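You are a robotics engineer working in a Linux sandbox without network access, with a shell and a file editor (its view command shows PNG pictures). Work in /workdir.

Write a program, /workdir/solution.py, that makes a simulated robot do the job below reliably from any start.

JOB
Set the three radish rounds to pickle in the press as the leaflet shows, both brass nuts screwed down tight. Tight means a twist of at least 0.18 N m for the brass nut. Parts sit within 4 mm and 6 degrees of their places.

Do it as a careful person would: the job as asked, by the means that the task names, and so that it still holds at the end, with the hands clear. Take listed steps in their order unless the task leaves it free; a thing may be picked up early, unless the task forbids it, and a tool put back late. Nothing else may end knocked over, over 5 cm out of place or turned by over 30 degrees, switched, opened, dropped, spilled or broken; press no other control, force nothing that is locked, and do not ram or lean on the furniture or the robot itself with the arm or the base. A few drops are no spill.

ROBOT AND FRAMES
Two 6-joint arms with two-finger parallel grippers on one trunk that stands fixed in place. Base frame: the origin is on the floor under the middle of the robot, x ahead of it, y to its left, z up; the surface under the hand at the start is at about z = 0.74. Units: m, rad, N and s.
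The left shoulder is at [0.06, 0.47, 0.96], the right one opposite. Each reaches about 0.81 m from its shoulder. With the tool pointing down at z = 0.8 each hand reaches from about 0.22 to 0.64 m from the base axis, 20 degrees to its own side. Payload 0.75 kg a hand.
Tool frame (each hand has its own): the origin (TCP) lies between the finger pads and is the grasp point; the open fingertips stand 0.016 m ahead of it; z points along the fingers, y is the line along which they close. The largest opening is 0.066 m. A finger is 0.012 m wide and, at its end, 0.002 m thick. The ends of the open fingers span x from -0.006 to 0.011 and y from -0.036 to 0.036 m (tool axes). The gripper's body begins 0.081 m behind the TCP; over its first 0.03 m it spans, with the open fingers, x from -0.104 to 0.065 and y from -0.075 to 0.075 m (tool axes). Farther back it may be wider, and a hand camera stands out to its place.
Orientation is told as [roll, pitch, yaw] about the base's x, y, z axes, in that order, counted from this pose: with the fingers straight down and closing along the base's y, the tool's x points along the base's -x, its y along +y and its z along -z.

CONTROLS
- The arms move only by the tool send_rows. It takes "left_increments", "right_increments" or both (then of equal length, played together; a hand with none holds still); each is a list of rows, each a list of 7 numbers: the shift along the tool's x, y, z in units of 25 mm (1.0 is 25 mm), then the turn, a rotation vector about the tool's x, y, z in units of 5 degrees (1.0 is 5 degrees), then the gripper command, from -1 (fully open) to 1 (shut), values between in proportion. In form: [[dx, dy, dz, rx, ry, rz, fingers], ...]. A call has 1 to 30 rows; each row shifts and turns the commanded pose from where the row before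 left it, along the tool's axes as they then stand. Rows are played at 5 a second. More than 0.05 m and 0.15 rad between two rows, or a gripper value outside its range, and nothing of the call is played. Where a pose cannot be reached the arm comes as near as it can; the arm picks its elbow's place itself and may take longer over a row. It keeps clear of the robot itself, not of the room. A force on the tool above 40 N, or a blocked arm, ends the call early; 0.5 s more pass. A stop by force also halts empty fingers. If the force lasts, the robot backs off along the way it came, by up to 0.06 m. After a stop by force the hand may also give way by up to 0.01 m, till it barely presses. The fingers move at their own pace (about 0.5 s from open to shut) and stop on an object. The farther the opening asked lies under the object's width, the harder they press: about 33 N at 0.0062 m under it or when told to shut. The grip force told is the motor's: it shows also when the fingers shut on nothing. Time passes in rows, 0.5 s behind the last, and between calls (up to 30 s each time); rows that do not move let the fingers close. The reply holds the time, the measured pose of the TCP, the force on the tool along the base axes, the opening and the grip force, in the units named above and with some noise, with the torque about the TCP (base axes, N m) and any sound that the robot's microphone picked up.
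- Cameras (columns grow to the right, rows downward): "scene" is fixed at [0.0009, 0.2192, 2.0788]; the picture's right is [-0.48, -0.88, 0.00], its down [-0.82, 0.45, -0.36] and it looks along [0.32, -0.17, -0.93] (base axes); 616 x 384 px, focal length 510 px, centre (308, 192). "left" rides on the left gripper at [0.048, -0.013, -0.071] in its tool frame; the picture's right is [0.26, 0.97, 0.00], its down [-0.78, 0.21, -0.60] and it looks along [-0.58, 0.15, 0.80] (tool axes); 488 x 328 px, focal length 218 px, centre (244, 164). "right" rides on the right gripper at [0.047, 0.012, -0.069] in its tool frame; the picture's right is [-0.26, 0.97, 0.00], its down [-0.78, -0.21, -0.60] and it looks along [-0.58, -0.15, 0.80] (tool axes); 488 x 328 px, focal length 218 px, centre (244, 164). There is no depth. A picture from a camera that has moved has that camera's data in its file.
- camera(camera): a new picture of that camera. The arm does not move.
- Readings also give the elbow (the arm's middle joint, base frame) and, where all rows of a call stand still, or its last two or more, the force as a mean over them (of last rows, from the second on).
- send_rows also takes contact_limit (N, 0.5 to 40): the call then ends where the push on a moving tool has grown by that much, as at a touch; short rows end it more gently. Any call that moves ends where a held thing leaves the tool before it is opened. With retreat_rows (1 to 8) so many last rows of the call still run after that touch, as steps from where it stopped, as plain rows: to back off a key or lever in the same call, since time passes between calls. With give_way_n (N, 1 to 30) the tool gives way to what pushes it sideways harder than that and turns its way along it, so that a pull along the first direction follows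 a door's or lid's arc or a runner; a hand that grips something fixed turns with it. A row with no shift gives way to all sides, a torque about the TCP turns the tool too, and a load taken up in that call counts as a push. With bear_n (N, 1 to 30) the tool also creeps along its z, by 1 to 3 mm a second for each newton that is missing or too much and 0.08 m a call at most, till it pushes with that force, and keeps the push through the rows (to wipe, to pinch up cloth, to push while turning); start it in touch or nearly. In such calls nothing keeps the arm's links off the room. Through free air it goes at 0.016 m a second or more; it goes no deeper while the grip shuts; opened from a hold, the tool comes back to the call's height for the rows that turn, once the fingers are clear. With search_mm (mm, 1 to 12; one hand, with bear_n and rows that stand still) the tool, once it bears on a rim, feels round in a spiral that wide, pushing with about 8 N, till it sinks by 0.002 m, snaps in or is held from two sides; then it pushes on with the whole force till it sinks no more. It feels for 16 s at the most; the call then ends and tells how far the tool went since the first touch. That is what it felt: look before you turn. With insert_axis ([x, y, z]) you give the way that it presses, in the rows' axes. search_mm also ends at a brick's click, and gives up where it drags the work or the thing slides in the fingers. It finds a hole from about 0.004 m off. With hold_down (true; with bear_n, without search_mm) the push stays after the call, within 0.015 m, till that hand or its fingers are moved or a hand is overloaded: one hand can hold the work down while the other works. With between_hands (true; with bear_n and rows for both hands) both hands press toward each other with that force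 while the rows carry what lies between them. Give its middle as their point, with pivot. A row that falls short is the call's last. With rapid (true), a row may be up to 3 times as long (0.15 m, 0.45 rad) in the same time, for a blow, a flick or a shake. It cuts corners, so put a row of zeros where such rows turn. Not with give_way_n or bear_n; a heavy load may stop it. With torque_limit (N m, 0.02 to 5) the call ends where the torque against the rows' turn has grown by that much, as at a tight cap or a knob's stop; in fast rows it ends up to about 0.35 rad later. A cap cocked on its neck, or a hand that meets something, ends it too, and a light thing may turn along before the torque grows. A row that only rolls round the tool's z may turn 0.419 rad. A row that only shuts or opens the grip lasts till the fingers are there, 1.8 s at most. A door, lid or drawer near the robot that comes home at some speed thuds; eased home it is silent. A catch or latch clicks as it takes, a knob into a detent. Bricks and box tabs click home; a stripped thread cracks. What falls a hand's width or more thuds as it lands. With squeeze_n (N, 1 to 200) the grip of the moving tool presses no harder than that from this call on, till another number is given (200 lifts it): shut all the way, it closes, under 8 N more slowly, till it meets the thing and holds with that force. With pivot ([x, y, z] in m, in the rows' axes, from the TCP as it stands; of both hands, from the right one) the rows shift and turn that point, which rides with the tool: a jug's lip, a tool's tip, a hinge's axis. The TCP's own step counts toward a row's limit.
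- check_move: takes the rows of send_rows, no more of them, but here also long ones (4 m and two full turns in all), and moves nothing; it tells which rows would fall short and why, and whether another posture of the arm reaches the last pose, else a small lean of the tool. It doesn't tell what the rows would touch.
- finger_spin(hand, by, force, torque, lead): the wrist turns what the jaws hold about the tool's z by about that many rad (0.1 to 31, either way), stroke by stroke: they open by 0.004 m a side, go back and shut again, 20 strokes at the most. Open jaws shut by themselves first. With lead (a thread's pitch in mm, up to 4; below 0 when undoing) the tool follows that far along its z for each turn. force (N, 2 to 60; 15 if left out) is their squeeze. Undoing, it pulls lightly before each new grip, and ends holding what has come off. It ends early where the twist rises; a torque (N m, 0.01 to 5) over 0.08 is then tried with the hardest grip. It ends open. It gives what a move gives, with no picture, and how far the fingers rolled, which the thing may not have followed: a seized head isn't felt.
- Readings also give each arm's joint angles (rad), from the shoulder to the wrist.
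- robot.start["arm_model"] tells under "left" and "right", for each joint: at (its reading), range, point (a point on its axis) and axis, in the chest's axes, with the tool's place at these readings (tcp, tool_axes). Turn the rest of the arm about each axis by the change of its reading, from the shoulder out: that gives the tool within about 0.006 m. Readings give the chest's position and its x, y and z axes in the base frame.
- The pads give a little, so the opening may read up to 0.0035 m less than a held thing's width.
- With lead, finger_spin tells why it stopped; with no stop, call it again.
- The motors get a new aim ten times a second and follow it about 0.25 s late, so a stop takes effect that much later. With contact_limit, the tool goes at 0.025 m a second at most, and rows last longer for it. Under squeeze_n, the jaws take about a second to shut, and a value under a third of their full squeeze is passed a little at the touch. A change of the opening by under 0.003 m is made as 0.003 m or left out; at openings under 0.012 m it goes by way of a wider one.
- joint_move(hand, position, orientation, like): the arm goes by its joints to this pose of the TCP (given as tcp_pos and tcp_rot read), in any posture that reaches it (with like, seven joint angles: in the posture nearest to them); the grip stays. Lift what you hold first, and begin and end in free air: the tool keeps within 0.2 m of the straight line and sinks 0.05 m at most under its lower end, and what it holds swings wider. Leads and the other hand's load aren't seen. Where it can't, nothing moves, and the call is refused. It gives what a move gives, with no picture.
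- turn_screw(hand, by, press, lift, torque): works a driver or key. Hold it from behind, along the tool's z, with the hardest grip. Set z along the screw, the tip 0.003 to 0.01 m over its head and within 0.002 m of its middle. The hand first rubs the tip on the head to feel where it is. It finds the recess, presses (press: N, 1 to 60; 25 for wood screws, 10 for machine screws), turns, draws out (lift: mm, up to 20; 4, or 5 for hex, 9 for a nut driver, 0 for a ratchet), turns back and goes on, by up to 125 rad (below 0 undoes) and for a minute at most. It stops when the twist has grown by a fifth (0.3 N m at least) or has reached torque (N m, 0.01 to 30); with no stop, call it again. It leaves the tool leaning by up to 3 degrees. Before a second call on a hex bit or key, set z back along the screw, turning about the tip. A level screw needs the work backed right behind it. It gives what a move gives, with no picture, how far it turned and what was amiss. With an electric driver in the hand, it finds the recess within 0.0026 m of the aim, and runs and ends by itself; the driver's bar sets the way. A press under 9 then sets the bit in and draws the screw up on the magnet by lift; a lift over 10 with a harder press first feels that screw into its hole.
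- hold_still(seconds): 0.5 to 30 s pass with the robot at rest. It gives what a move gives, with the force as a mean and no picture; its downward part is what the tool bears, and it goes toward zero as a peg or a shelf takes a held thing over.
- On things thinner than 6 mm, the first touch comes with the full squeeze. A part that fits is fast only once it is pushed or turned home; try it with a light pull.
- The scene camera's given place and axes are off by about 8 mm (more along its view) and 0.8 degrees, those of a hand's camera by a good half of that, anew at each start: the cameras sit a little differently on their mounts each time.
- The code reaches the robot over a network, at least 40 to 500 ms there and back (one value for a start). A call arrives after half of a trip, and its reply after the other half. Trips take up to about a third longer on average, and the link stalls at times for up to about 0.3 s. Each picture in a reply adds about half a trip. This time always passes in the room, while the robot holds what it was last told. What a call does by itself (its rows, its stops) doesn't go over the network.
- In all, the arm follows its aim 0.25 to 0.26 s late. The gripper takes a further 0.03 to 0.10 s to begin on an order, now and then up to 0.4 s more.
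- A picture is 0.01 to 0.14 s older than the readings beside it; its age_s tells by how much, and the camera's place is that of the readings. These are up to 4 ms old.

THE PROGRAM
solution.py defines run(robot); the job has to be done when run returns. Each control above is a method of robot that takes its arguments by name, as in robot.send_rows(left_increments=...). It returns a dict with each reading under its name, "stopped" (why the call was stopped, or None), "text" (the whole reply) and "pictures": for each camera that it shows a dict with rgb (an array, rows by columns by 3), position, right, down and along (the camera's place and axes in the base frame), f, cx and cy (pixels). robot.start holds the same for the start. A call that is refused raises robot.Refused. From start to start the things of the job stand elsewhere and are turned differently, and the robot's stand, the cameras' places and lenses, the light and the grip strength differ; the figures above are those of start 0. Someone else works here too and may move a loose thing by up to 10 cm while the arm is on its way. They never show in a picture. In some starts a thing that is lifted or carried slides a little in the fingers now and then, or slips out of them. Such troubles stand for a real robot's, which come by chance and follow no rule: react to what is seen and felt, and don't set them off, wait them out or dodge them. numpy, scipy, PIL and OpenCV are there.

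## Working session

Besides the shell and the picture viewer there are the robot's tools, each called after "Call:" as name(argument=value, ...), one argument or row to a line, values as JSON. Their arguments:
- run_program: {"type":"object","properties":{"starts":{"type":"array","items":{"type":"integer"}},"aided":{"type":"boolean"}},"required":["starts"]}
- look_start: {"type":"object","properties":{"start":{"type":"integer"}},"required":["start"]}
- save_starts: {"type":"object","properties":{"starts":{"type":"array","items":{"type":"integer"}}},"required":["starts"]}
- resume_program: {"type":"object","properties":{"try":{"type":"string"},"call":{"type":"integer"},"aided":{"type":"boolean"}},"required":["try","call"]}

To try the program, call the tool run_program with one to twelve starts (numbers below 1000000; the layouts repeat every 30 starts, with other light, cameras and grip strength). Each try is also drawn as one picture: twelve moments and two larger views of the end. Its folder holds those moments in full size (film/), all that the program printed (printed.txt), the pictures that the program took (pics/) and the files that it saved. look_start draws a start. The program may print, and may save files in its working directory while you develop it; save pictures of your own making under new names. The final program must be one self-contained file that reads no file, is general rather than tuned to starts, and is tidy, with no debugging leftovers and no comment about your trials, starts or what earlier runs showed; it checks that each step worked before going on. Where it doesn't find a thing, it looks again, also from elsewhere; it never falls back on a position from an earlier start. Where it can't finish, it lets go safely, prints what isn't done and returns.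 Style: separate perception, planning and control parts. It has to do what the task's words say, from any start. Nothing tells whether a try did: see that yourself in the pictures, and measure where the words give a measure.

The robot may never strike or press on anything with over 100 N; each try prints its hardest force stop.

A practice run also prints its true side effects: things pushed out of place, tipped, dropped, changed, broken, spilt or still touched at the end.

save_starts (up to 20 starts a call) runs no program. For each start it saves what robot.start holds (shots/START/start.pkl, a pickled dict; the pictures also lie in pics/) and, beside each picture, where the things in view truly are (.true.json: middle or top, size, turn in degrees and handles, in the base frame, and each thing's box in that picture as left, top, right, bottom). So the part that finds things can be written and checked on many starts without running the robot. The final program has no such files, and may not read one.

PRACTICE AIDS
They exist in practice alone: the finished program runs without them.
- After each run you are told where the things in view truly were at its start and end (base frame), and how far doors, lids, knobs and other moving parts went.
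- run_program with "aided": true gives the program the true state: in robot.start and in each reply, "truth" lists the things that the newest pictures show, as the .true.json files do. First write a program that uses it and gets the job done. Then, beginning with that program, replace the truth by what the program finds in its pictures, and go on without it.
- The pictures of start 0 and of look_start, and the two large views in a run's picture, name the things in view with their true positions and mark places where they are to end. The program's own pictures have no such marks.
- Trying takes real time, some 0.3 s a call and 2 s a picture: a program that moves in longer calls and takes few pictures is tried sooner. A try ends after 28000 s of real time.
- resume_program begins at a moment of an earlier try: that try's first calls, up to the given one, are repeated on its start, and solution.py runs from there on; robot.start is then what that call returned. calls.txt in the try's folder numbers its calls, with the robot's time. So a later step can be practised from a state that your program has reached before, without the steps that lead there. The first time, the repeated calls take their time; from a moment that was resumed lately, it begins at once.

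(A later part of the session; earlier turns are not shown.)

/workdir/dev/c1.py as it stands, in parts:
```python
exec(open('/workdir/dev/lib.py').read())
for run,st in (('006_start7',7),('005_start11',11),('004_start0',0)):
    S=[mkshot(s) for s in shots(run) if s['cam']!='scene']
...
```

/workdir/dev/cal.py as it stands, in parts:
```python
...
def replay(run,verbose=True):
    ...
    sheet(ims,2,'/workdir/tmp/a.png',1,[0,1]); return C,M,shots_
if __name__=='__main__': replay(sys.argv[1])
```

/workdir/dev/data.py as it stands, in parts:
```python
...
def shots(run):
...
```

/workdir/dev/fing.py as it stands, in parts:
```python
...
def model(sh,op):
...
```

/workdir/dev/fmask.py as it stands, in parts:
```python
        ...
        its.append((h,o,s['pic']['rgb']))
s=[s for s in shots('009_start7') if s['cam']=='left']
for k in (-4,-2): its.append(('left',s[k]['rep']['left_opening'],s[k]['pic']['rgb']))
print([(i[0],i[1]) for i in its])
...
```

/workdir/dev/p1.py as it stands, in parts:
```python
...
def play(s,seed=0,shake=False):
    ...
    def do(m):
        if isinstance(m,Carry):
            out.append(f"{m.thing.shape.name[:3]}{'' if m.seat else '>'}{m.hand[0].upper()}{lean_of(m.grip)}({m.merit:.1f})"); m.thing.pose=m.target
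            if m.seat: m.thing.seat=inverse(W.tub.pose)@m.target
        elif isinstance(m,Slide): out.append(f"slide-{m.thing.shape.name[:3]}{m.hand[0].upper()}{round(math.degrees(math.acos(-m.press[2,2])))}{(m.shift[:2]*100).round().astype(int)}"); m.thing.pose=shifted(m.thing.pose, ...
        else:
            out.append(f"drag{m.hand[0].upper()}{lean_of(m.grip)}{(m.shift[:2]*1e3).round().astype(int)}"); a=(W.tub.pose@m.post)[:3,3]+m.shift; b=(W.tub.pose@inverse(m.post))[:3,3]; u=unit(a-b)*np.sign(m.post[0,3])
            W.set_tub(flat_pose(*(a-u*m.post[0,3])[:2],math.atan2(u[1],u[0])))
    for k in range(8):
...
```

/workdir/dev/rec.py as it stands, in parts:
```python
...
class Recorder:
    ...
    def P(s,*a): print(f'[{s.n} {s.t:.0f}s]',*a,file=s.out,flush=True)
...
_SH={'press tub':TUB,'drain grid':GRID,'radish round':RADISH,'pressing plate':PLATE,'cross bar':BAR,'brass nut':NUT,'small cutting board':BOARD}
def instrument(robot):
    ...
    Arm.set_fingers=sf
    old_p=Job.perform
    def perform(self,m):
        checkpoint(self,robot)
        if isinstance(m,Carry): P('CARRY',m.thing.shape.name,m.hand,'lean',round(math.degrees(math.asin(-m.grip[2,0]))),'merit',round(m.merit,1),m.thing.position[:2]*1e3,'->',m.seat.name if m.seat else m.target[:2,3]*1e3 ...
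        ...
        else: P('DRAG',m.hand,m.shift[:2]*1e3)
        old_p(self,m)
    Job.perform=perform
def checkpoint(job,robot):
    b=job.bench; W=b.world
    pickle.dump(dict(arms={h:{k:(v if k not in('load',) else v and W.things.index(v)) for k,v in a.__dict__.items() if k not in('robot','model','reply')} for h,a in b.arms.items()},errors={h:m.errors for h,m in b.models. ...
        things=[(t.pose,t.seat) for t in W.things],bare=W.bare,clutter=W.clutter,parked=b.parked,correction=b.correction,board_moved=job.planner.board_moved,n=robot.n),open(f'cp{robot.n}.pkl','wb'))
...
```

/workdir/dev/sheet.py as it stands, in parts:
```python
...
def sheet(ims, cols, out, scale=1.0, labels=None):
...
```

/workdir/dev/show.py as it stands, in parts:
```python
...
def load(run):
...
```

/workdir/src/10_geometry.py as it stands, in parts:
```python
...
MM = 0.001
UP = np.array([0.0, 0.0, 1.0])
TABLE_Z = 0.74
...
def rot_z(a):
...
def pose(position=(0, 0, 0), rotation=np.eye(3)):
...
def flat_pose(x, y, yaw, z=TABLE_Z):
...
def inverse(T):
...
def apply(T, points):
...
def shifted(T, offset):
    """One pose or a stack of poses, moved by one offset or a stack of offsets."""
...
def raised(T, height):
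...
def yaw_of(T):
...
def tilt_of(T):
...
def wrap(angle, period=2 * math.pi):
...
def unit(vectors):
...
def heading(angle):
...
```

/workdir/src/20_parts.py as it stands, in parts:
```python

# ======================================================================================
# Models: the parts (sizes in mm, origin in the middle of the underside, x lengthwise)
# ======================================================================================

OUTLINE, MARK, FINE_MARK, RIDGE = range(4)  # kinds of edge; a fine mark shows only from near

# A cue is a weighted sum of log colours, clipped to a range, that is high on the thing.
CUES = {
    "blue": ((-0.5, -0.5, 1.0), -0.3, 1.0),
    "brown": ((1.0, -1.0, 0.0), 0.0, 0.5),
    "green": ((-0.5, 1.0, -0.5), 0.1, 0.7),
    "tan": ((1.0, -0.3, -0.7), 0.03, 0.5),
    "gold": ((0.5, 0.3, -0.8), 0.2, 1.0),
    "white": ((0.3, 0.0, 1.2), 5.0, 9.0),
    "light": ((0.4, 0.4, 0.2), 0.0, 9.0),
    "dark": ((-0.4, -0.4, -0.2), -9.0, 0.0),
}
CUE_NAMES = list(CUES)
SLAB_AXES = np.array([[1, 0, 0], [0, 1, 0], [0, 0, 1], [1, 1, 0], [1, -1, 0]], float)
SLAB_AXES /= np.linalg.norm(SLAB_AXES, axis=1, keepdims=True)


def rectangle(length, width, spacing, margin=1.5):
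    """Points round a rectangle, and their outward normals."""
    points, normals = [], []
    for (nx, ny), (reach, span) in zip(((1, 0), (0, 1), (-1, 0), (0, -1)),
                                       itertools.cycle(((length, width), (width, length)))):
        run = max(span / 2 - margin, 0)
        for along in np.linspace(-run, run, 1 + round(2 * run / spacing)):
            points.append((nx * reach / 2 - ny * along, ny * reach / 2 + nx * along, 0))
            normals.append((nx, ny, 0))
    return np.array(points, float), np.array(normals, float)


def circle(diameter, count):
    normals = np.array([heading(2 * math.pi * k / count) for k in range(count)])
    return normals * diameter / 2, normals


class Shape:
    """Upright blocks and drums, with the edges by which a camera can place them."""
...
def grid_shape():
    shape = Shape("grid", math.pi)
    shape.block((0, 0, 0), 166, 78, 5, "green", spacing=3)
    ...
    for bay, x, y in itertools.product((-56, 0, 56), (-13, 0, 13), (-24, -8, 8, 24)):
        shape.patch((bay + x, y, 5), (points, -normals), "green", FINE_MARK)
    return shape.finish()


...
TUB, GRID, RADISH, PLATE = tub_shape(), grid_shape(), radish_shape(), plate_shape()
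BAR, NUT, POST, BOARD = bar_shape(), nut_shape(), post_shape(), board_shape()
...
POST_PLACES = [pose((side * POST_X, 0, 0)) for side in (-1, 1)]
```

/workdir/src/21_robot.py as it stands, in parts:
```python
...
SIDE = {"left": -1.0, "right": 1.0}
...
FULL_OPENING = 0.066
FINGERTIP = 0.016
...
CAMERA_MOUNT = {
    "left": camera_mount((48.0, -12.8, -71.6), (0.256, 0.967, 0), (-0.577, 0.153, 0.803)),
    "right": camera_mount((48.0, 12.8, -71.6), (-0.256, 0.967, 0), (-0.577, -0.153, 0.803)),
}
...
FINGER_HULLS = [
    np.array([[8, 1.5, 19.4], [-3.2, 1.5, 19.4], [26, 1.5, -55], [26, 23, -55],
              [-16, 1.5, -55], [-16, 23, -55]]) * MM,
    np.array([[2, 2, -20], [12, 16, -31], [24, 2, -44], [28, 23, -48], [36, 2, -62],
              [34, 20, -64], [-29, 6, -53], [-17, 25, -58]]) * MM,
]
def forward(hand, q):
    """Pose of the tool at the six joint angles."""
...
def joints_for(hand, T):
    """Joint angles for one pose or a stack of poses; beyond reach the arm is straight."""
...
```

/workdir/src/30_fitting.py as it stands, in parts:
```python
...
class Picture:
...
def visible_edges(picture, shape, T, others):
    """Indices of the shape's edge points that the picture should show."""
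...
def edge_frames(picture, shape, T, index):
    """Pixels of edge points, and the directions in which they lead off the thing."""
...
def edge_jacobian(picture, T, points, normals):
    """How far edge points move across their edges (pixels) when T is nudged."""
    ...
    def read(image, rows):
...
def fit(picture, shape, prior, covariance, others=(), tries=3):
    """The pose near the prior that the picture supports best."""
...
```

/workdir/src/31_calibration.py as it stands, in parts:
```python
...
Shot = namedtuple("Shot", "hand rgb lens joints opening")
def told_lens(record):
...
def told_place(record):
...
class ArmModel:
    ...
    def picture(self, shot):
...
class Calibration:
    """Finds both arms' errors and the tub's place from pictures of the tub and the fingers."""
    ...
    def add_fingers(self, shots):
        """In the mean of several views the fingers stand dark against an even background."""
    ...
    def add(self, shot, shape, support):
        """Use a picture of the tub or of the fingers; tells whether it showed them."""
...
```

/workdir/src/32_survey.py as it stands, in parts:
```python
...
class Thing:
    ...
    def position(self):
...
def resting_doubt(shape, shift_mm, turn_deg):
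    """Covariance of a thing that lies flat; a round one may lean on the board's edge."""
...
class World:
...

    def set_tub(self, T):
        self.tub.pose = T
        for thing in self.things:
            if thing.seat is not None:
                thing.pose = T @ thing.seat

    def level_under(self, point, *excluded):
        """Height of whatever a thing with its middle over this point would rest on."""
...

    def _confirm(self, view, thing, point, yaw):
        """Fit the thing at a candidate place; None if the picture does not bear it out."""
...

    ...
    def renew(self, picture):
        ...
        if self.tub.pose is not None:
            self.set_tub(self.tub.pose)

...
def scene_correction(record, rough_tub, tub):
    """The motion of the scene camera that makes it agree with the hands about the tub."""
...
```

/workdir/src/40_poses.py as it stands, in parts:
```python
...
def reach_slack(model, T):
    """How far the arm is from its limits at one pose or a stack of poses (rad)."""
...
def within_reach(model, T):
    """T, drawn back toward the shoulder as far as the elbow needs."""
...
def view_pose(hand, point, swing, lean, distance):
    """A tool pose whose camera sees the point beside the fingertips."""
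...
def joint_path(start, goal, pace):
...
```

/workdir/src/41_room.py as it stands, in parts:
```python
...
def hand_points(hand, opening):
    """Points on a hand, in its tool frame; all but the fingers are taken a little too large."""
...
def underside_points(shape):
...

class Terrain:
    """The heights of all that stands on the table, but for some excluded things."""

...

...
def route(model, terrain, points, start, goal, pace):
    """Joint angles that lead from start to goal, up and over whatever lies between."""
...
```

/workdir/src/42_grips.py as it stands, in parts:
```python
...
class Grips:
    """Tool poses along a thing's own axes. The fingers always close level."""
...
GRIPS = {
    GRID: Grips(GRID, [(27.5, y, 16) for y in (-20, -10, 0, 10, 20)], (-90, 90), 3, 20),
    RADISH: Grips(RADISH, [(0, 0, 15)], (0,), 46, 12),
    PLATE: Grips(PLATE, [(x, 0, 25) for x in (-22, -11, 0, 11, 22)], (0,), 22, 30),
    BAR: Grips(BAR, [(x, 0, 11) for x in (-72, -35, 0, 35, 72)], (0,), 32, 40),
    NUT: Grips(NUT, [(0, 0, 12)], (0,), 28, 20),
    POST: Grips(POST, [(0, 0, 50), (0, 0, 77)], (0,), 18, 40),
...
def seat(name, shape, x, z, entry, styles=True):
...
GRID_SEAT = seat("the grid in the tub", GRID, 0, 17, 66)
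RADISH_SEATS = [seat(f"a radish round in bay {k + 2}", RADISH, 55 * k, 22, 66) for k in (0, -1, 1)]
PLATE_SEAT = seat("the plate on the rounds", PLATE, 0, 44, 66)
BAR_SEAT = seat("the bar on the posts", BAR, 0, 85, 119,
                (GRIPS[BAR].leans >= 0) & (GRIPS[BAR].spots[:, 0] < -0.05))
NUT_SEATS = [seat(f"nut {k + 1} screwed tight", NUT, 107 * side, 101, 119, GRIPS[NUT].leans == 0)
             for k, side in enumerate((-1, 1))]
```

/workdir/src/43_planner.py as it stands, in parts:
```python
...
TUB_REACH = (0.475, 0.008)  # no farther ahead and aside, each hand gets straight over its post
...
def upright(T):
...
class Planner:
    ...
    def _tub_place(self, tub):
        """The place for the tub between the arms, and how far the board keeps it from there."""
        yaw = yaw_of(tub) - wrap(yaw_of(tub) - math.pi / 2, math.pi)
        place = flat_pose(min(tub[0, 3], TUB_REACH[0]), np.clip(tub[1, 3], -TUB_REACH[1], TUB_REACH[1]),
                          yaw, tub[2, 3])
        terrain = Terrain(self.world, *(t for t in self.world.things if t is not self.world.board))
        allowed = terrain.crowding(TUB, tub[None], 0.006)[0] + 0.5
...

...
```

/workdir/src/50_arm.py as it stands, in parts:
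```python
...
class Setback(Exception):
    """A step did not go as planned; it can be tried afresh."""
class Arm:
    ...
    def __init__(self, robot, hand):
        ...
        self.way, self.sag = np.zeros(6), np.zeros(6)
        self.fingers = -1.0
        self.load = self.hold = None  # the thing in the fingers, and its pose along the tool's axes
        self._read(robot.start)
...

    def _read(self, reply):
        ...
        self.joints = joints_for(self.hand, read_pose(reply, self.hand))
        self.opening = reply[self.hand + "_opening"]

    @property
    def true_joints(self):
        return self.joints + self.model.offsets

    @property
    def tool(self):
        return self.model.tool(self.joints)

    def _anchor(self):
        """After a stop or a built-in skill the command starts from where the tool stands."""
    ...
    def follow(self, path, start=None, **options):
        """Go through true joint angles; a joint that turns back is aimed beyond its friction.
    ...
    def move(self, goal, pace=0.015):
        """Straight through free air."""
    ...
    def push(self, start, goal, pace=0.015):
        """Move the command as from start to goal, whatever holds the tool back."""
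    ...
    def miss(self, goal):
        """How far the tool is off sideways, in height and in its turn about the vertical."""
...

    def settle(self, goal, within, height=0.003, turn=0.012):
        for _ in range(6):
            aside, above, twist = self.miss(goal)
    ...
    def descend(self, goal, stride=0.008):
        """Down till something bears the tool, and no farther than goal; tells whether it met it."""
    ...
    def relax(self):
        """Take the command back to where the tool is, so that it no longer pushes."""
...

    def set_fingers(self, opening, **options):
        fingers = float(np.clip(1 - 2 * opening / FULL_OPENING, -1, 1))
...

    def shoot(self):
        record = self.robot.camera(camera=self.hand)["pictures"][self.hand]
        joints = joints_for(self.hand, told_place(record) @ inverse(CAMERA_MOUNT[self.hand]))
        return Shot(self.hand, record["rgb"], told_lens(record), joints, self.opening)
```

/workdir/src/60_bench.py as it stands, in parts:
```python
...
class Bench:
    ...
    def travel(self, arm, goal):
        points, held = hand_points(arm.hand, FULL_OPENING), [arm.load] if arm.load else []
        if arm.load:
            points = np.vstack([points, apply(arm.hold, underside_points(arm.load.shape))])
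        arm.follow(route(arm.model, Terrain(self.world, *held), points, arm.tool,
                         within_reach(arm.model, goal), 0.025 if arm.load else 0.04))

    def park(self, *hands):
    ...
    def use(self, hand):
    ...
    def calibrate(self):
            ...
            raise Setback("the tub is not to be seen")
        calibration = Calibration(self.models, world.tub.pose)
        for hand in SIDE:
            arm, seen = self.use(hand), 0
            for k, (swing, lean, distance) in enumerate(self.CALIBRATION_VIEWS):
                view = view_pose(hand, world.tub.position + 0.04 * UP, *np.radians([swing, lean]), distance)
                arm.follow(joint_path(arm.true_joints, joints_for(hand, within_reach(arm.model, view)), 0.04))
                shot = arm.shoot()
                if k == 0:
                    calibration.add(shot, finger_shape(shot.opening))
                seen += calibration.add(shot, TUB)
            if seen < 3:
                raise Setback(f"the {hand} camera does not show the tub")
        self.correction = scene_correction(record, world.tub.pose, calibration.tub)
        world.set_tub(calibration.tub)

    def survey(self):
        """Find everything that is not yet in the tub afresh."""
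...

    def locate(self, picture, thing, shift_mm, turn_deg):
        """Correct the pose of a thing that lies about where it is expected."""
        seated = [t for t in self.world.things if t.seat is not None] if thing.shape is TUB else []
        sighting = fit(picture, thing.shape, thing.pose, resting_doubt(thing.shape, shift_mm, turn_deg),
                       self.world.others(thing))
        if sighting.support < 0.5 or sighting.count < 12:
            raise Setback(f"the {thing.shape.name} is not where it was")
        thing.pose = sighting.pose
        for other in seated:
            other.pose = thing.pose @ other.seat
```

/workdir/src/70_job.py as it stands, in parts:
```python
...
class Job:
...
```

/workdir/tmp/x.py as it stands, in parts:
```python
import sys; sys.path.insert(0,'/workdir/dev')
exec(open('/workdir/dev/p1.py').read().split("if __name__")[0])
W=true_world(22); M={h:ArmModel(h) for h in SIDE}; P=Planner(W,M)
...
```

View /workdir/tmp/a.png

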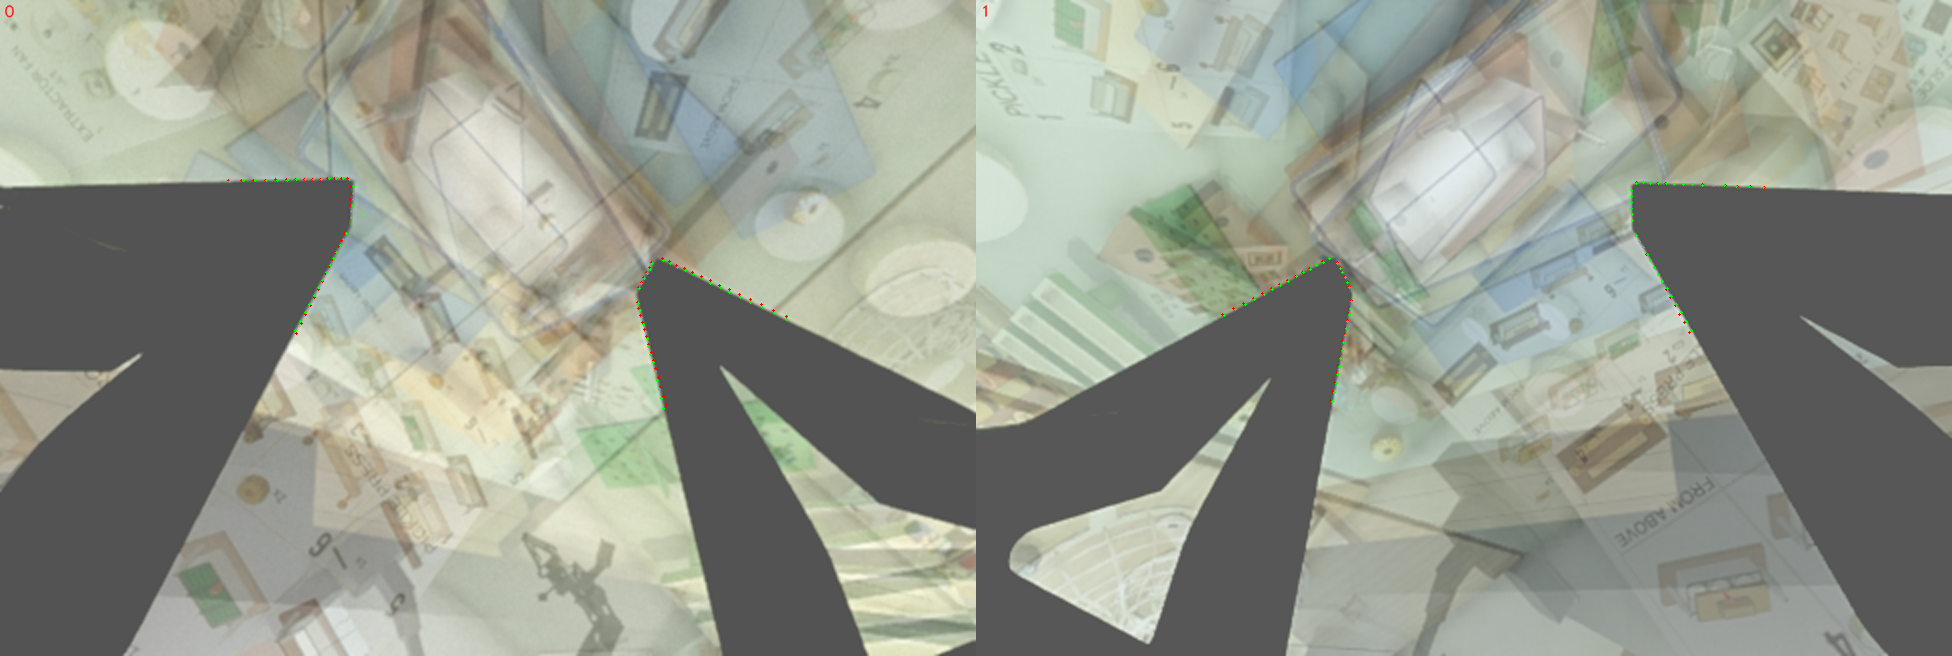

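```bash
cd /workdir; cat > tmp/t.py <<'E'
exec(open('/workdir/dev/cal.py').read().split("if __name__=='__main__': replay")[0])
C,M,_=replay('016'); d=load('016')
def shot_of(f,o=.0659): r=f['rec']; h=f['hand']; return Shot(h,r['rgb'],told_lens(r),joints_for(h,told_place(r)@inverse(CAMERA_MOUNT[h])),o)
for f in d['fits']:
    p=M[f['hand']].picture(shot_of(f)); T=p.place@inverse(f['place'])@f['pose']; sh=f['shape']; s=fit(p,sh,flat_pose(*T[:2,3],yaw_of(T)),resting_doubt(sh,4,2),f['others'])
    c=apply(s.pose,[0,0,sh.size[2]/2]); t=min([t for t in f['truth'] if SH.get(t['name']) is sh],key=lambda t:np.linalg.norm(c-t['centre']))
    print(f['n'],f['hand'],sh.name,round(s.support,2),((c-t['centre'])*1e3).round(1),round(math.degrees(wrap(yaw_of(s.pose)-math.radians(t['yaw']),math.pi)),1) if sh.symmetry else '',round(math.degrees(tilt_of(s.pose)),1))
d5=load('015'); its=[]
for n,o in ((135,.0032),(39,.031),(29,.0659),(120,.0659)):
    f=[f for f in d5['fits'] if f['n']==n][0]; its.append((f['hand'],o,f['rec']['rgb']))
for s in shots('006_start7'):
    h=s['cam']
    if h=='scene': continue
    o=s['rep'][h+'_opening']
    if not any(i[0]==h and abs(i[1]-o)<.004 for i in its): its.append((h,o,s['pic']['rgb']))
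s=[s for s in shots('009_start7') if s['cam']=='left']
for k in (-4,-2): its.append(('left',s[k]['rep']['left_opening'],s[k]['pic']['rgb']))
print([(i[0],i[1]) for i in its])
def dark(rgb):
    g=cv2.GaussianBlur(rgb.astype(np.float32),(0,0),1); m=((g.max(2)<110)&(g.max(2)-g.min(2)<16)).astype(np.uint8); m=cv2.morphologyEx(m,cv2.MORPH_OPEN,np.ones((5,5),np.uint8))
    n,lab=cv2.connectedComponents(m); k=np.unique(lab[-3:]); return np.isin(lab,k[k>0])
D=[dark(i[2])[::2,::2] for i in its]; A=FINGER_HULLS[0]/MM
def mask(h,o,Hs,sc=.5):
    m=np.zeros((int(328*sc),int(488*sc)),np.uint8); V=inverse(M[h].mount); L=np.array([218*(1+M[h].errors[12]),243.5+M[h].errors[13],163.5+M[h].errors[14]])
    for H in Hs:
        for s in (-1,1):
            c=apply(V,(H*MM+[0,o/2,0])*[1,s,1]); uv=c[:,:2]/np.maximum(c[:,2:],.002)*L[0]+L[1:]
            cv2.fillConvexPoly(m,cv2.convexHull((uv*sc).astype(np.int32)),1)
    return m>0
def cost(B):
    return sum(10*(d&~m).sum()+(m&~d).sum() for d,m in ((d,mask(i[0],i[1],[A,B])) for i,d in zip(its,D)))
rng=np.random.default_rng(0)
B=np.array([[x,y,z] for x,z in((18,-28),(30,-38),(35,-46),(36,-60),(-20,-62)) for y in (1.,23.)]); best=cost(B)
for k in range(9000):
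    Cc=B.copy(); j=rng.integers(len(B))
    if k%3: Cc[j]+=rng.integers(-2,3,3)
    else: Cc[j//2*2:j//2*2+2]+=rng.integers(-2,3,3)*[1,0,1]
    c=cost(Cc)
    if c<best: B,best=Cc,c
print(B.astype(int).tolist(),best)
ims=[]
for i in its:
    im=cv2.convertScaleAbs(i[2][:,:,::-1],alpha=1.3); cv2.drawContours(im,cv2.findContours(mask(i[0],i[1],[A,B],1).astype(np.uint8),cv2.RETR_LIST,1)[0],-1,(0,0,255)); ims.append(im)
sheet(ims,4,'/workdir/tmp/a.png',.9)
E
python tmp/t.py | tail -28
```

```text
tub True [ -27.86    9.93  -11.15   30.97   48.24  -32.4    -4.39    3.14    0.7    -6.     -2.19   -3.05  -14.33 -568.99 -362.71]
26 left grid 0.77 [ 2.4 -1.7  0.6] -0.1 0.3
28 left grid 0.8 [ 2.4 -4.4 -0.2] -0.5 0.1
31 left grid 0.89 [ 1.9 -2.6  0.7] 0.0 0.1
33 left grid 0.83 [ 2.4 -4.2  0.6] 0.0 0.5
35 left grid 0.86 [ 1.8 -3.8  0.8] -0.5 0.8
37 left plate 0.94 [ 4.8 -0.7 -1.3] -1.0 1.0
39 left plate 1.0 [ 3.  -3.7  0.2] -1.1 0.1
42 left plate 1.0 [ 1.4 -1.9 -0.6] -1.1 0.5
44 left plate 0.99 [ 4.6 -1.  -2.2] -0.9 0.3
46 left plate 0.95 [ 4.1  0.2 -1.9] -1.1 0.7
48 left radish round 0.96 [ 3.1 -2.2 -1.2]  0.9
50 left radish round 0.92 [ 2.7 -6.7 -0.4]  1.4
53 left radish round 0.98 [ 3.3 -2.7  0.1]  3.1
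55 left tub 0.92 [ 3.7 -4.8 -0.7] -1.1 0.8
57 left tub 1.0 [ 0.7 -5.8  0.3] -1.2 0.4
60 left tub 0.95 [ 1.4 -4.   0.7] -0.9 0.4
62 left tub 0.94 [ 0.6 -5.1  2. ] -1.2 0.1
66 right nut 0.92 [ -3.3 -11.   -1.2]  3.7
68 right nut 0.9 [-1.6 -8.2 -0. ]  2.4
71 right nut 0.94 [-1.9 -9.4 -1.6]  1.1
73 right nut 0.87 [-2.1 -8.8 -1.4]  1.3
76 right tub 0.98 [ 3.7 -6.  -1.2] -1.5 0.6
78 right tub 0.99 [ 1.3 -4.1  0.2] -1.1 0.4
81 right tub 1.0 [ 2.  -5.6  1.2] -1.3 0.4
83 right tub 0.95 [ 3.3 -4.5 -0.8] -1.5 0.8
[('left', 0.0032), ('right', 0.031), ('right', 0.0659), ('left', 0.0659), ('right', 0.0499), ('right', 0.0171), ('right', 0.0), ('left', 0.0499), ('left', 0.0331), ('left', 0.0171), ('left', 0.0), ('left', 0.0177)]
[[-12, 4, -14], [-2, 23, -25], [25, 1, -46], [27, 24, -46], [29, 0, -50], [27, 27, -48], [30, 0, -62], [28, 19, -76], [-29, 8, -53], [-32, 27, -69]] 51148
```

View /workdir/tmp/a.png

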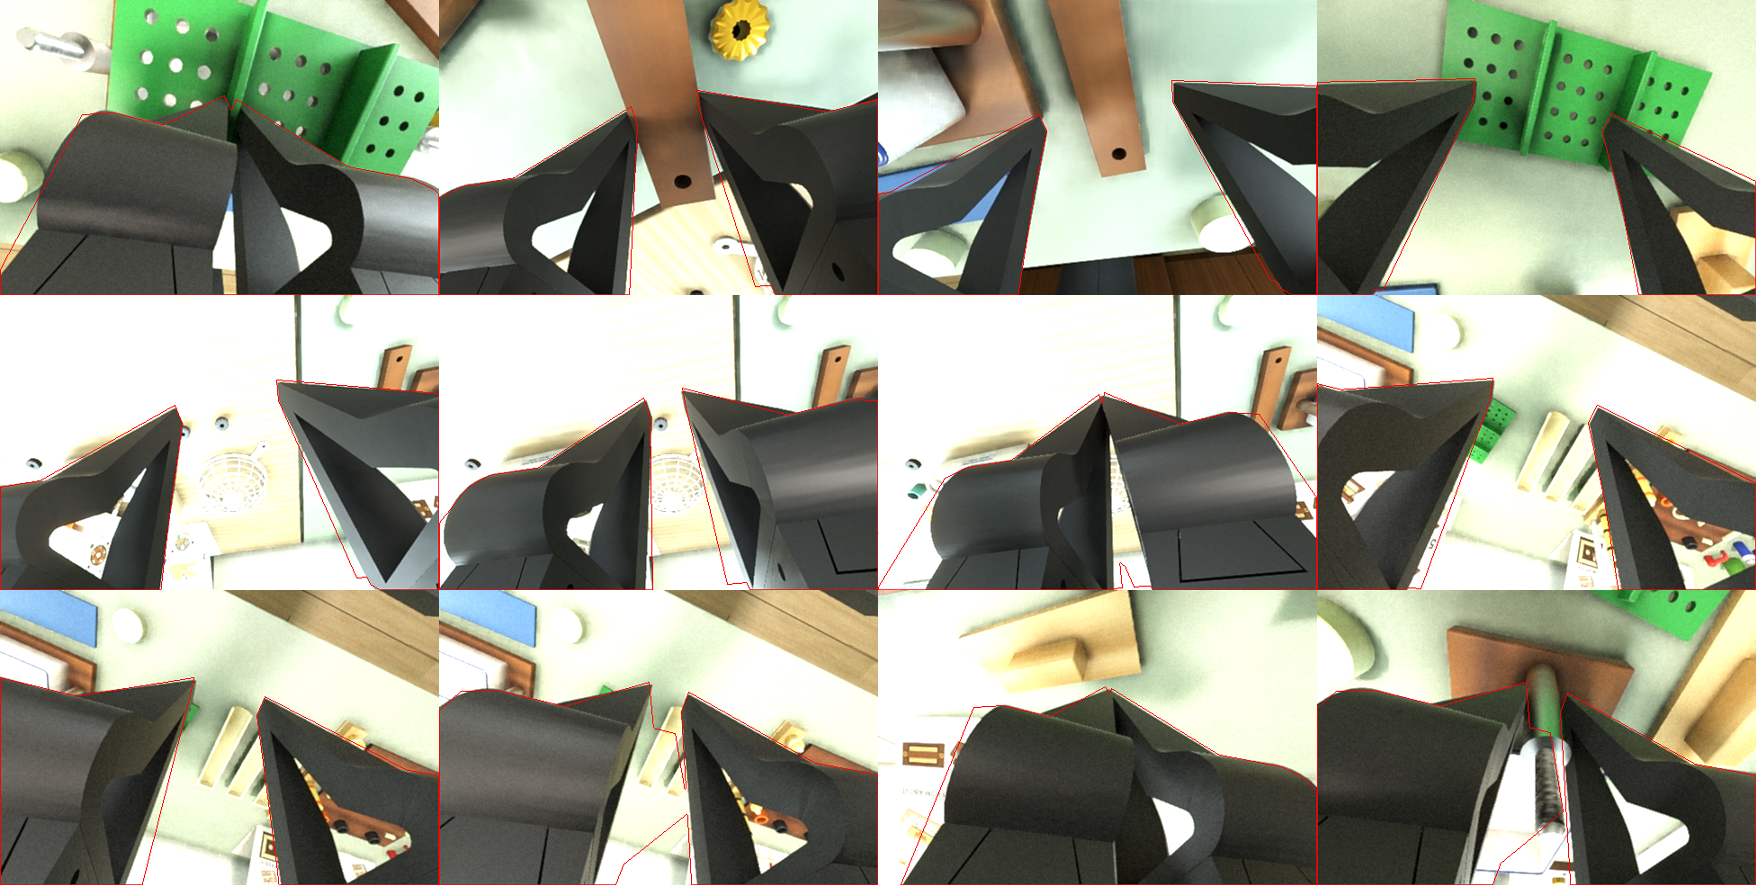

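```bash
cd /workdir; python - <<'E'
def sub(p,a,b,n=1):
    s=open(p).read(); assert a in s,(p,a); open(p,'w').write(s.replace(a,b) if n==0 else s.replace(a,b,n))
sub('src/21_robot.py','''    np.array([[2, 2, -20], [12, 16, -31], [24, 2, -44], [28, 23, -48], [36, 2, -62],
              [34, 20, -64], [-29, 6, -53], [-17, 25, -58]]) * MM,''','''    np.array([[-3, 4, -15], [-2, 22, -26], [25, 2, -46], [27, 25, -46], [29, 2, -51],
              [29, 21, -70], [-29, 8, -53], [-30, 26, -66]]) * MM,''')
sub('src/20_parts.py','''    "tan":''','''    "bright green": ((-0.36, 1.14, -0.43), 1.5, 3.0),
    "tan":''')
sub('src/20_parts.py','(points, -normals), "green", FINE_MARK','(points, -normals), "bright green", FINE_MARK')
sub('src/42_grips.py','''(27.5, y, 16) for y in (-20, -10, 0, 10, 20)], (-90, 90), 3, 20)''','''(28, y, 18) for y in (-20, -10, 0, 10, 20)], (-90, 90), 4, 30)''')
sub('src/42_grips.py','RADISH, 55 * k, 22, 66','RADISH, 56 * k, 22, 66')
sub('src/42_grips.py','''NUT: Grips(NUT, [(0, 0, 12)], (0,), 28, 20)''','''NUT: Grips(NUT, [(-2.5, 0, 14)], (0,), 28, 20)''')
sub('src/42_grips.py','''BAR, 0, 85, 119,''','''BAR, 0, 85, 117,''')
sub('src/42_grips.py','''107 * side, 101, 119,''','''107 * side, 101, 117,''')
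sub('src/43_planner.py','''        yaw = yaw_of(tub) - wrap(yaw_of(tub) - math.pi / 2, math.pi)
        place = flat_pose(min(tub[0, 3], TUB_REACH[0]), np.clip(tub[1, 3], -TUB_REACH[1], TUB_REACH[1]),
                          yaw, tub[2, 3])
''','''        posts = np.array([(tub @ post)[:2, 3] for post in POST_PLACES])
        posts[:, 0] = np.minimum(posts[:, 0], TUB_REACH[0])
        place = flat_pose(posts[:, 0].mean(), np.clip(tub[1, 3], -TUB_REACH[1], TUB_REACH[1]),
                          math.atan2(*(posts[1] - posts[0])[::-1]), tub[2, 3])
''')
sub('src/32_survey.py','''    def _confirm(self''','''    def lay_flat(self, thing):
        """Forget the tilt and the height that another viewpoint has made out."""
        level = TABLE_Z if thing.shape in (TUB, BOARD) else self.level_under(thing.position, thing)
        self.place(thing, flat_pose(*thing.position[:2], yaw_of(thing.pose), level))

    def _confirm(self''')
sub('src/32_survey.py','''    def set_tub(self, T):
        self.tub.pose = T
        for thing in self.things:
            if thing.seat is not None:
                thing.pose = T @ thing.seat
''','''    def place(self, thing, T):
        """Set the pose of a thing; the tub takes its contents along."""
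        thing.pose = T
        for seated in self.things:
            if thing is self.tub and seated.seat is not None:
                seated.pose = T @ seated.seat
''')
sub('src/32_survey.py','self.set_tub(self.tub.pose)','self.place(self.tub, self.tub.pose)')
sub('src/50_arm.py','''    def set_fingers(self''','''    def feel(self, force, **options):
        """Let the robot itself press straight down, and feel for a hole if the options say so."""
        down = self.command[:3, :3].T @ -UP
        self._read(self.robot.send_rows(**{self.hand + "_increments": [[0.0] * 6 + [self.fingers]] * 5},
                                        bear_n=force, insert_axis=down.tolist(), **options))
        self._anchor()

    def spin(self, **options):
        self._read(self.robot.finger_spin(hand=self.hand, **options))
        self.fingers = float(np.clip(1 - 2 * self.opening / FULL_OPENING, -1, 1))
        self._anchor()

    def set_fingers(self''')
s=open('src/60_bench.py').read()
a=s.index('        calibration = Calibration('); b=s.index('    def survey')
s=s[:a]+'''        calibration = Calibration(self.models, world.tub.pose)
        for hand in SIDE:
            arm, shots = self.use(hand), []
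            for swing, lean, distance in self.CALIBRATION_VIEWS:
                view = view_pose(hand, world.tub.position + 0.04 * UP, *np.radians([swing, lean]), distance)
                arm.follow(joint_path(arm.true_joints, joints_for(hand, within_reach(arm.model, view)), 0.04))
                shots.append(arm.shoot())
            if not calibration.add_fingers(shots) or sum(calibration.add(shot, TUB, 0.55) for shot in shots) < 3:
                raise Setback(f"the {hand} camera does not show the fingers and the tub")
        self.correction = scene_correction(record, world.tub.pose, calibration.tub)
        world.place(world.tub, calibration.tub)

'''+s[b:]
a=s.index('    def locate')
s=s[:a]+'''    def locate(self, picture, thing, shift_mm, turn_deg):
        """Correct the pose of a thing that lies about where it is expected."""
        sighting = fit(picture, thing.shape, thing.pose, resting_doubt(thing.shape, shift_mm, turn_deg),
                       self.world.others(thing))
        if sighting.support < 0.5 or sighting.count < 12:
            raise Setback(f"the {thing.shape.name} is not where it was")
        self.world.place(thing, sighting.pose)

    def look(self, arm, thing, near):
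        """Find a thing from the place round this tool pose that shows it best."""
        self.world.lay_flat(thing)
        self.travel(arm, vantage(self.world, arm, thing, near))
        self.locate(self.picture(arm), thing, 6, 4)

    def look_again(self, arm, thing):
        """Refine a pose that was just found, if enough of the thing shows from here."""
        picture = self.picture(arm)
        if len(visible_edges(picture, thing.shape, thing.pose, self.world.others(thing))) >= 25:
            self.locate(picture, thing, 1.5, 0.7)
'''
s=s.replace('''        points, held = hand_points(arm.hand, FULL_OPENING), [arm.load] if arm.load else []
        if arm.load:
            points = np.vstack([points, apply(arm.hold, underside_points(arm.load.shape))])
        arm.follow(route(arm.model, Terrain(self.world, *held), points, arm.tool,
                         within_reach(arm.model, goal), 0.025 if arm.load else 0.04))
''','''        arm.follow(route(arm.model, Terrain(self.world, arm.load), moving_points(arm), arm.tool,
                         within_reach(arm.model, goal), 0.025 if arm.load else 0.04))
''')
open('src/60_bench.py','w').write(s)
open('src/41_room.py','a').write('''

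def vantage(world, arm, thing, near):
    """The tool pose, turned like near and not far from it, that tells best where the thing is."""
    offsets = np.array(list(itertools.product(*[np.arange(-0.12, 0.13, 0.03)] * 2, (0.02, 0.045, 0.08))))
    tools = shifted(near, offsets)
    room = Terrain(world, arm.load).room(raised(tools, -0.015), moving_points(arm))
    usable = (reach_slack(arm.model, tools) > 0.01) & (room >= Terrain.MARGINS[-1])
    picture, shape = arm.blank_picture(), thing.shape
    stiffness = np.linalg.inv(resting_doubt(shape, 6, 4))

    def cost(k):
        picture.place = tools[k] @ arm.model.mount
        others = world.others(thing, arm.load) + ([(arm.load.shape, tools[k] @ arm.hold)] if arm.load else [])
        index = visible_edges(picture, shape, thing.pose, others)
        if len(index) < 20:
            return np.inf
        J = edge_jacobian(picture, thing.pose, shape.point[index],
                          edge_frames(picture, shape, thing.pose, index)[1])
        variance = np.diag(np.linalg.inv(J.T @ J / 9 + stiffness))
        doubt = math.sqrt(variance[:2].sum() + bool(shape.symmetry) * variance[5] * 0.1 ** 2)
        return doubt + 0.012 * np.linalg.norm(offsets[k] - 0.035 * UP)

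    return tools[min(np.flatnonzero(usable), key=cost)] if usable.any() else raised(near, 0.045)
''')
sub('src/41_room.py','''class Terrain:''','''def moving_points(arm):
    """Points on the open hand and under what it holds."""
    points = hand_points(arm.hand, FULL_OPENING)
    return np.vstack([points, apply(arm.hold, underside_points(arm.load.shape))]) if arm.load else points


class Terrain:''')
sub('src/50_arm.py','''    def shoot(self):
        record = self.robot.camera(camera=self.hand)["pictures"][self.hand]
        joints = joints_for(self.hand, told_place(record) @ inverse(CAMERA_MOUNT[self.hand]))
        return Shot(self.hand, record["rgb"], told_lens(record), joints, self.opening)
''','''    def shoot(self):
        record = self.robot.camera(camera=self.hand)["pictures"][self.hand]
        joints = joints_for(self.hand, told_place(record) @ inverse(CAMERA_MOUNT[self.hand]))
        self.shot = Shot(self.hand, record["rgb"], told_lens(record), joints, self.opening)
        return self.shot

    def blank_picture(self):
        """The camera's lens and what the fingers now cover, for planning a view."""
        return self.model.picture(self.shot._replace(opening=self.opening))
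''')
sub('src/50_arm.py','''        self.fingers = -1.0
''','''        self.fingers, self.shot = -1.0, None
''')
open('src/61_skills.py','w').write('''

# ======================================================================================
# Control: carrying, sliding and drawing things
# ======================================================================================

def approach(bench, arm, thing, local, clearance):
    """Bring the open hand over its pose along the thing's axes, by sight; returns that pose."""
    arm.set_fingers(FULL_OPENING)
    bench.look(arm, thing, raised(upright(thing.pose) @ local, clearance))
    hover = within_reach(arm.model, raised(upright(thing.pose) @ local, clearance))
    arm.move(hover)
    arm.settle(hover, 0.003, 0.005, 0.03)
    bench.look_again(arm, thing)
    return upright(thing.pose) @ local


def grasp(arm, goal, grips, opening):
    """Go down round the thing and close on it."""
    arm.set_fingers(opening)
    arm.settle(raised(goal, arm.miss(goal)[1]), 0.002, 0.005)
    arm.descend(goal, stride=0.012)
    if arm.miss(goal)[1] > 0.008:
        raise Setback("the fingers came down on something")
    arm.set_fingers(0.0, squeeze_n=grips.squeeze)
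    if abs(arm.opening - grips.width) > 0.005:
        raise Setback("the fingers did not close on the part")


def rise(arm, height):
    """Straight up, as far as the reach allows; a push that the arm has built up is let go first."""
    arm.relax()
    arm.move(within_reach(arm.model, raised(arm.tool, height)), 0.01)


def depth_of(shape, grip):
    """How far the fingertips reach below the thing's top."""
    return shape.size[2] - apply(grip, [0, 0, FINGERTIP])[2] + 0.004


def pick(bench, carry):
    thing, arm = carry.thing, bench.use(carry.hand)
    thing.pose = thing.pose @ carry.turn
    goal = approach(bench, arm, thing, carry.grip, depth_of(thing.shape, carry.grip) + 0.012)
    grasp(arm, goal, GRIPS[thing.shape], carry.opening)
    arm.load, arm.hold = thing, inverse(arm.tool) @ thing.pose
    arm.hold[1, 3] = inverse(carry.grip)[1, 3]
    rise(arm, 0.025)
    bench.picture(arm)
    return arm


def release(arm, gap):
    """Open a little; tells how far the fingers have to rise to be clear of the thing."""
    thing, depth = arm.load, depth_of(arm.load.shape, inverse(arm.hold))
    thing.pose, arm.load = arm.tool @ arm.hold, None
    arm.set_fingers(GRIPS[thing.shape].width + gap)
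    return depth


def put_down(bench, arm, target):
    thing = arm.load
    bench.travel(arm, raised(target @ inverse(arm.hold), 0.03))
    bench.picture(arm)
    goal = target @ inverse(arm.hold)
    arm.move(raised(goal, 0.012))
    arm.descend(raised(goal, -0.016))
    rise(arm, release(arm, 0.014) + 0.03)
    arm.set_fingers(FULL_OPENING)
    bench.world.lay_flat(thing)
    bench.locate(bench.picture(arm), thing, 4, 3)


def slide(bench, plan):
    """Press shut fingertips on the thing and take it along."""
    thing, arm = plan.thing, bench.use(plan.hand)
    press = approach(bench, arm, thing, inverse(upright(thing.pose)) @ plan.press, 0.02)
    arm.set_fingers(0.0, squeeze_n=200)
    arm.descend(raised(press, -0.016))
    press = arm.tool
    arm.push(press, raised(press, -0.011))
    haul(arm, shifted(press, plan.shift))
    thing.pose = shifted(thing.pose, (arm.tool - press)[:3, 3] * [1, 1, 0])
    rise(arm, 0.05)


def haul(arm, goal):
    """Draw something along the table; the command leads by as much as friction needs."""
    way = unit((goal - arm.tool)[:3, 3] * [1, 1, 0])
    for _ in range(6):
        rest = (goal - arm.tool)[:3, 3] * [1, 1, 0]
        if rest @ way < 0.003 or arm.lead > 0.06:
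            break
        arm.push(arm.tool, shifted(arm.tool, rest), 0.008)
    arm.relax()


def drag(bench, plan):
    """Take the tub by a post and draw it along."""
    tub, arm = bench.world.tub, bench.use(plan.hand)
    local = plan.post @ plan.grip
    goal = approach(bench, arm, tub, local, depth_of(TUB, local) + 0.012)
    grasp(arm, goal, GRIPS[POST], GRIPS[POST].width + 0.016)
    start = arm.tool
    haul(arm, shifted(start, plan.shift))
    post = (tub.pose @ plan.post + arm.tool - start)[:2, 3]
    along = unit(post - (tub.pose @ inverse(plan.post))[:2, 3]) * np.sign(plan.post[0, 3])
    bench.world.place(tub, flat_pose(*(post - along * plan.post[0, 3]), math.atan2(*along[::-1])))
    arm.set_fingers(GRIPS[POST].width + 0.016)
    rise(arm, depth_of(TUB, local) + 0.03)
    arm.set_fingers(FULL_OPENING)
    bench.locate(bench.picture(arm), tub, 8, 5)
''')
open('src/62_fitting_in.py','w').write('''

# ======================================================================================
# Control: putting parts in their seats
# ======================================================================================

def line_up(bench, arm, local, height):
    """Hold the load so high over its pose along the tub's axes, by sight; returns the tool's goal."""
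    tub = bench.world.tub

    def goal():
        return tub.pose @ local @ inverse(arm.hold)

    bench.look(arm, tub, raised(goal(), height))
    arm.move(raised(goal(), max(height, arm.miss(goal())[1] - 0.01)))
    arm.move(raised(goal(), height + 0.004))
    for _ in range(2):
        bench.look_again(arm, tub)
        arm.settle(raised(goal(), height), 0.001, turn=0.007)
    return goal()


def wiggle(arm, radius):
    """Bear down lightly and go round in small circles, twisting to and fro."""
    start, turns = arm.tool, np.linspace(0, 4 * math.pi, 25)[1:]
    swell = np.sin(turns / 4) ** 2
    path = [pose(start[:3, 3] + size * radius * heading(angle) - 0.006 * UP,
                 rot_z(size * radius * 5 * math.sin(2.5 * angle)) @ start[:3, :3])
            for angle, size in zip(turns, np.sqrt(swell))]
    arm.follow(joints_for(arm.hand, np.array(path)))
    arm.relax()


def lower_in(arm, goal):
    """Down onto the seat; a part that catches on an edge is worked free."""
    for radius in (0.004, 0.007, None):
        if arm.descend(raised(goal, 0.008)) and radius:
            wiggle(arm, radius)
    if arm.miss(goal)[1] < 0.014:
        arm.settle(raised(goal, arm.miss(goal)[1]), 0.001, 0.01, rounds=3)
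        arm.descend(raised(goal, -0.016), stride=0.006)
    if arm.miss(goal)[1] > 0.006:
        raise Setback(f"the {arm.load.shape.name} does not go in")


def put_in_tub(bench, arm, seat, local):
    thing, tub = arm.load, bench.world.tub
    lower_in(arm, line_up(bench, arm, local, seat.entry + 0.007))
    rise(arm, release(arm, 0.005) + seat.entry + 0.01)
    arm.set_fingers(FULL_OPENING)
    thing.seat = inverse(tub.pose) @ thing.pose
    bench.look(arm, tub, arm.tool)
    bench.locate(bench.picture(arm), thing, 2, 2)
    thing.seat = inverse(tub.pose) @ thing.pose
''')
sub('src/50_arm.py','''    def settle(self, goal, within, height=0.003, turn=0.012):
        for _ in range(6):''','''    def settle(self, goal, within, height=0.003, turn=0.012, rounds=6):
        for _ in range(rounds):''')
sub('src/50_arm.py','''    def _anchor(self):''','''    @property
    def lead(self):
        """How far the command is from the tool."""
        return np.linalg.norm((self.command - forward(self.hand, self.joints))[:3, 3])

    def _anchor(self):''')
sub('dev/p1.py','W.set_tub(','W.place(W.tub,')
sub('dev/rec.py',"if k not in('robot','model','reply')","if k not in('robot','model','reply')")
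sub('dev/rec.py',"    Job.perform=perform\n","""        if isinstance(m,Carry) and m.seat and m.thing.seat is not None: P('  SEAT est',(m.thing.seat-m.seat.pose)[:3,3]*1e3,'true',true_seats(robot,self.world,m.thing.shape))
    Job.perform=perform
def true_seats(robot,W,shape):
    tub=[t for t in robot.truth or [] if t['name']=='press tub']
    if not tub: return None
    y=math.radians(tub[0]['yaw']); y+=math.pi*(math.cos(y-yaw_of(W.tub.pose))<0); V=inverse(flat_pose(*tub[0]['centre'][:2],y))
    return [((apply(V,t['centre'])-[0,0,shape.size[2]/2])*1e3,t.get('tilt')) for t in robot.truth if _SH.get(t['name']) is shape and np.linalg.norm(apply(V,t['centre'])[:2]/[.125,.05])<1]
""")
E
dev/build.sh dev/rec.py dev/j1.py; python dev/p1.py "[7,19,3]"
```

```text
1989 solution.py
7 bar>R-25(3.9) dragR-8[ -5 -38] dragL8[-11   0] tub[475   8] griL-8(3.5) radL15(3.8) radL0(4.1) radR-8(3.7) slide-plaL20[-4  2] plaL-20(5.0) barR8(4.5) nut>R8(3.6) nutL0(4.5) nut>R15(3.8) nutR0(4.5) 11s
19 slide-cutL20[-3  0] rad>R-8(4.2) bar>R0(4.3) dragR30[-55 -84] dragL-8[-44   2] tub[495   6] griL-20(3.4) radL20(2.8) radL-8(3.7) radR-8(3.4) slide-plaL33[-7 12] plaL-20(4.8) barR15(4.5) nut>R-8(3.7) nutL0(4.5) FAIL:nut 2 screwed tight 12s
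3 gri>L-8(3.8) dragL-15[  0 104] tub[450  -8] griL-20(3.3) radR15(4.1) radL-8(3.7) rad>L20(3.0) radR-8(3.7) pla>R45(2.8) plaR25(5.0) barR0(4.5) nut>R-8(3.5) nutL0(4.5) nutR0(4.6) 10s
```

Call:
run_program(
  starts=[7,21],
  aided=true,
)

```text
start 7: the program ran to its end; ended at 64 s after 23 calls; force stops 0; side effects: none; picture: runs/017_start7/film.png
truly, at the start (base frame, m): radish round middle [0.344, 0.228, 0.751], turned -60.0 degrees; radish round middle [0.309, 0.087, 0.751], turned 22.0 degrees; radish round middle [0.298, -0.191, 0.751], turned -10.0 degrees; press tub middle [0.484, 0.046, 0.799], turned -92.0 degrees; drain grid middle [0.51, 0.318, 0.751], turned -12.0 degrees; pressing plate middle [0.644, 0.158, 0.76], turned -84.0 degrees; cross bar middle [0.497, -0.12, 0.748], turned 0.0 degrees; brass nut middle [0.612, -0.18, 0.749], turned -70.0 degrees; brass nut middle [0.494, -0.202, 0.749], turned 82.0 degrees; small cutting board middle [0.372, 0.07, 0.743], turned -90.0 degrees; noodle chute middle [0.497, 0.448, 0.764], turned 180.0 degrees; noodle chute middle [0.497, 0.518, 0.764], turned 180.0 degrees; thumb nut middle [0.437, -0.43, 0.75], turned -90.0 degrees
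truly, at the end (base frame, m): radish round middle [0.344, 0.228, 0.751], turned -60.0 degrees; radish round middle [0.309, 0.087, 0.751], turned 22.0 degrees; radish round middle [0.298, -0.191, 0.751], turned -10.0 degrees; press tub middle [0.484, 0.046, 0.799], turned -92.0 degrees; drain grid middle [0.51, 0.318, 0.751], turned -12.0 degrees; pressing plate middle [0.644, 0.158, 0.76], turned -84.0 degrees; cross bar middle [0.497, -0.12, 0.748], turned 0.0 degrees; brass nut middle [0.612, -0.18, 0.749], turned -70.0 degrees; brass nut middle [0.494, -0.202, 0.749], turned 82.0 degrees; short post middle [0.367, 0.662, 0.771], turned -90.0 degrees; short post middle [0.412, 0.662, 0.771], turned -90.0 degrees; medium post middle [0.457, 0.662, 0.791], turned -90.0 degrees; thumb nut middle [0.437, -0.51, 0.75], turned -90.0 degrees; medium post middle [0.502, 0.662, 0.791], turned -90.0 degrees; noodle chute middle [0.497, 0.588, 0.764], turned 180.0 degrees; tall post middle [0.547, 0.662, 0.811], turned -90.0 degrees

start 21: the program ran to its end; ended at 61 s after 24 calls; force stops 0; side effects: none; picture: runs/017_start21/film.png
truly, at the start (base frame, m): radish round middle [0.575, 0.103, 0.751], turned -47.0 degrees; radish round middle [0.304, -0.096, 0.751], turned -89.0 degrees; radish round middle [0.517, -0.291, 0.751], turned -85.0 degrees; press tub middle [0.497, -0.08, 0.799], turned -90.0 degrees; drain grid middle [0.396, 0.144, 0.751], turned 4.0 degrees; pressing plate middle [0.623, -0.094, 0.76], turned -93.0 degrees; cross bar middle [0.606, -0.324, 0.748], turned -81.0 degrees; brass nut middle [0.44, -0.313, 0.749], turned -169.0 degrees; brass nut middle [0.394, -0.258, 0.749], turned 1.0 degrees; small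 cutting board middle [0.372, -0.08, 0.743], turned -90.0 degrees; thumb nut middle [0.437, -0.58, 0.75], turned -90.0 degrees; noodle chute middle [0.497, 0.298, 0.764], turned 180.0 degrees; fan guard middle [0.607, -0.595, 0.774], turned -90.0 degrees; thumb nut middle [0.437, -0.66, 0.75], turned -90.0 degrees; noodle chute middle [0.497, 0.368, 0.764], turned 180.0 degrees; leaflet middle [0.807, -0.137, 0.873], turned -85.0 degrees
truly, at the end (base frame, m): radish round middle [0.575, 0.103, 0.751], turned -47.0 degrees; radish round middle [0.304, -0.096, 0.751], turned -89.0 degrees; radish round middle [0.517, -0.291, 0.751], turned -85.0 degrees; press tub middle [0.497, -0.08, 0.799], turned -90.0 degrees; drain grid middle [0.396, 0.144, 0.751], turned 4.0 degrees; pressing plate middle [0.623, -0.094, 0.76], turned -93.0 degrees; cross bar middle [0.606, -0.324, 0.748], turned -81.0 degrees; brass nut middle [0.44, -0.313, 0.749], turned -169.0 degrees; brass nut middle [0.394, -0.258, 0.749], turned 1.0 degrees; short post middle [0.367, 0.512, 0.771], turned -90.0 degrees; short post middle [0.412, 0.512, 0.771], turned -90.0 degrees; medium post middle [0.457, 0.512, 0.791], turned -90.0 degrees; thumb nut middle [0.437, -0.58, 0.75], turned -90.0 degrees; thumb nut middle [0.437, -0.66, 0.75], turned -90.0 degrees; medium post middle [0.502, 0.512, 0.791], turned -90.0 degrees; tall post middle [0.547, 0.512, 0.811], turned -90.0 degrees
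```

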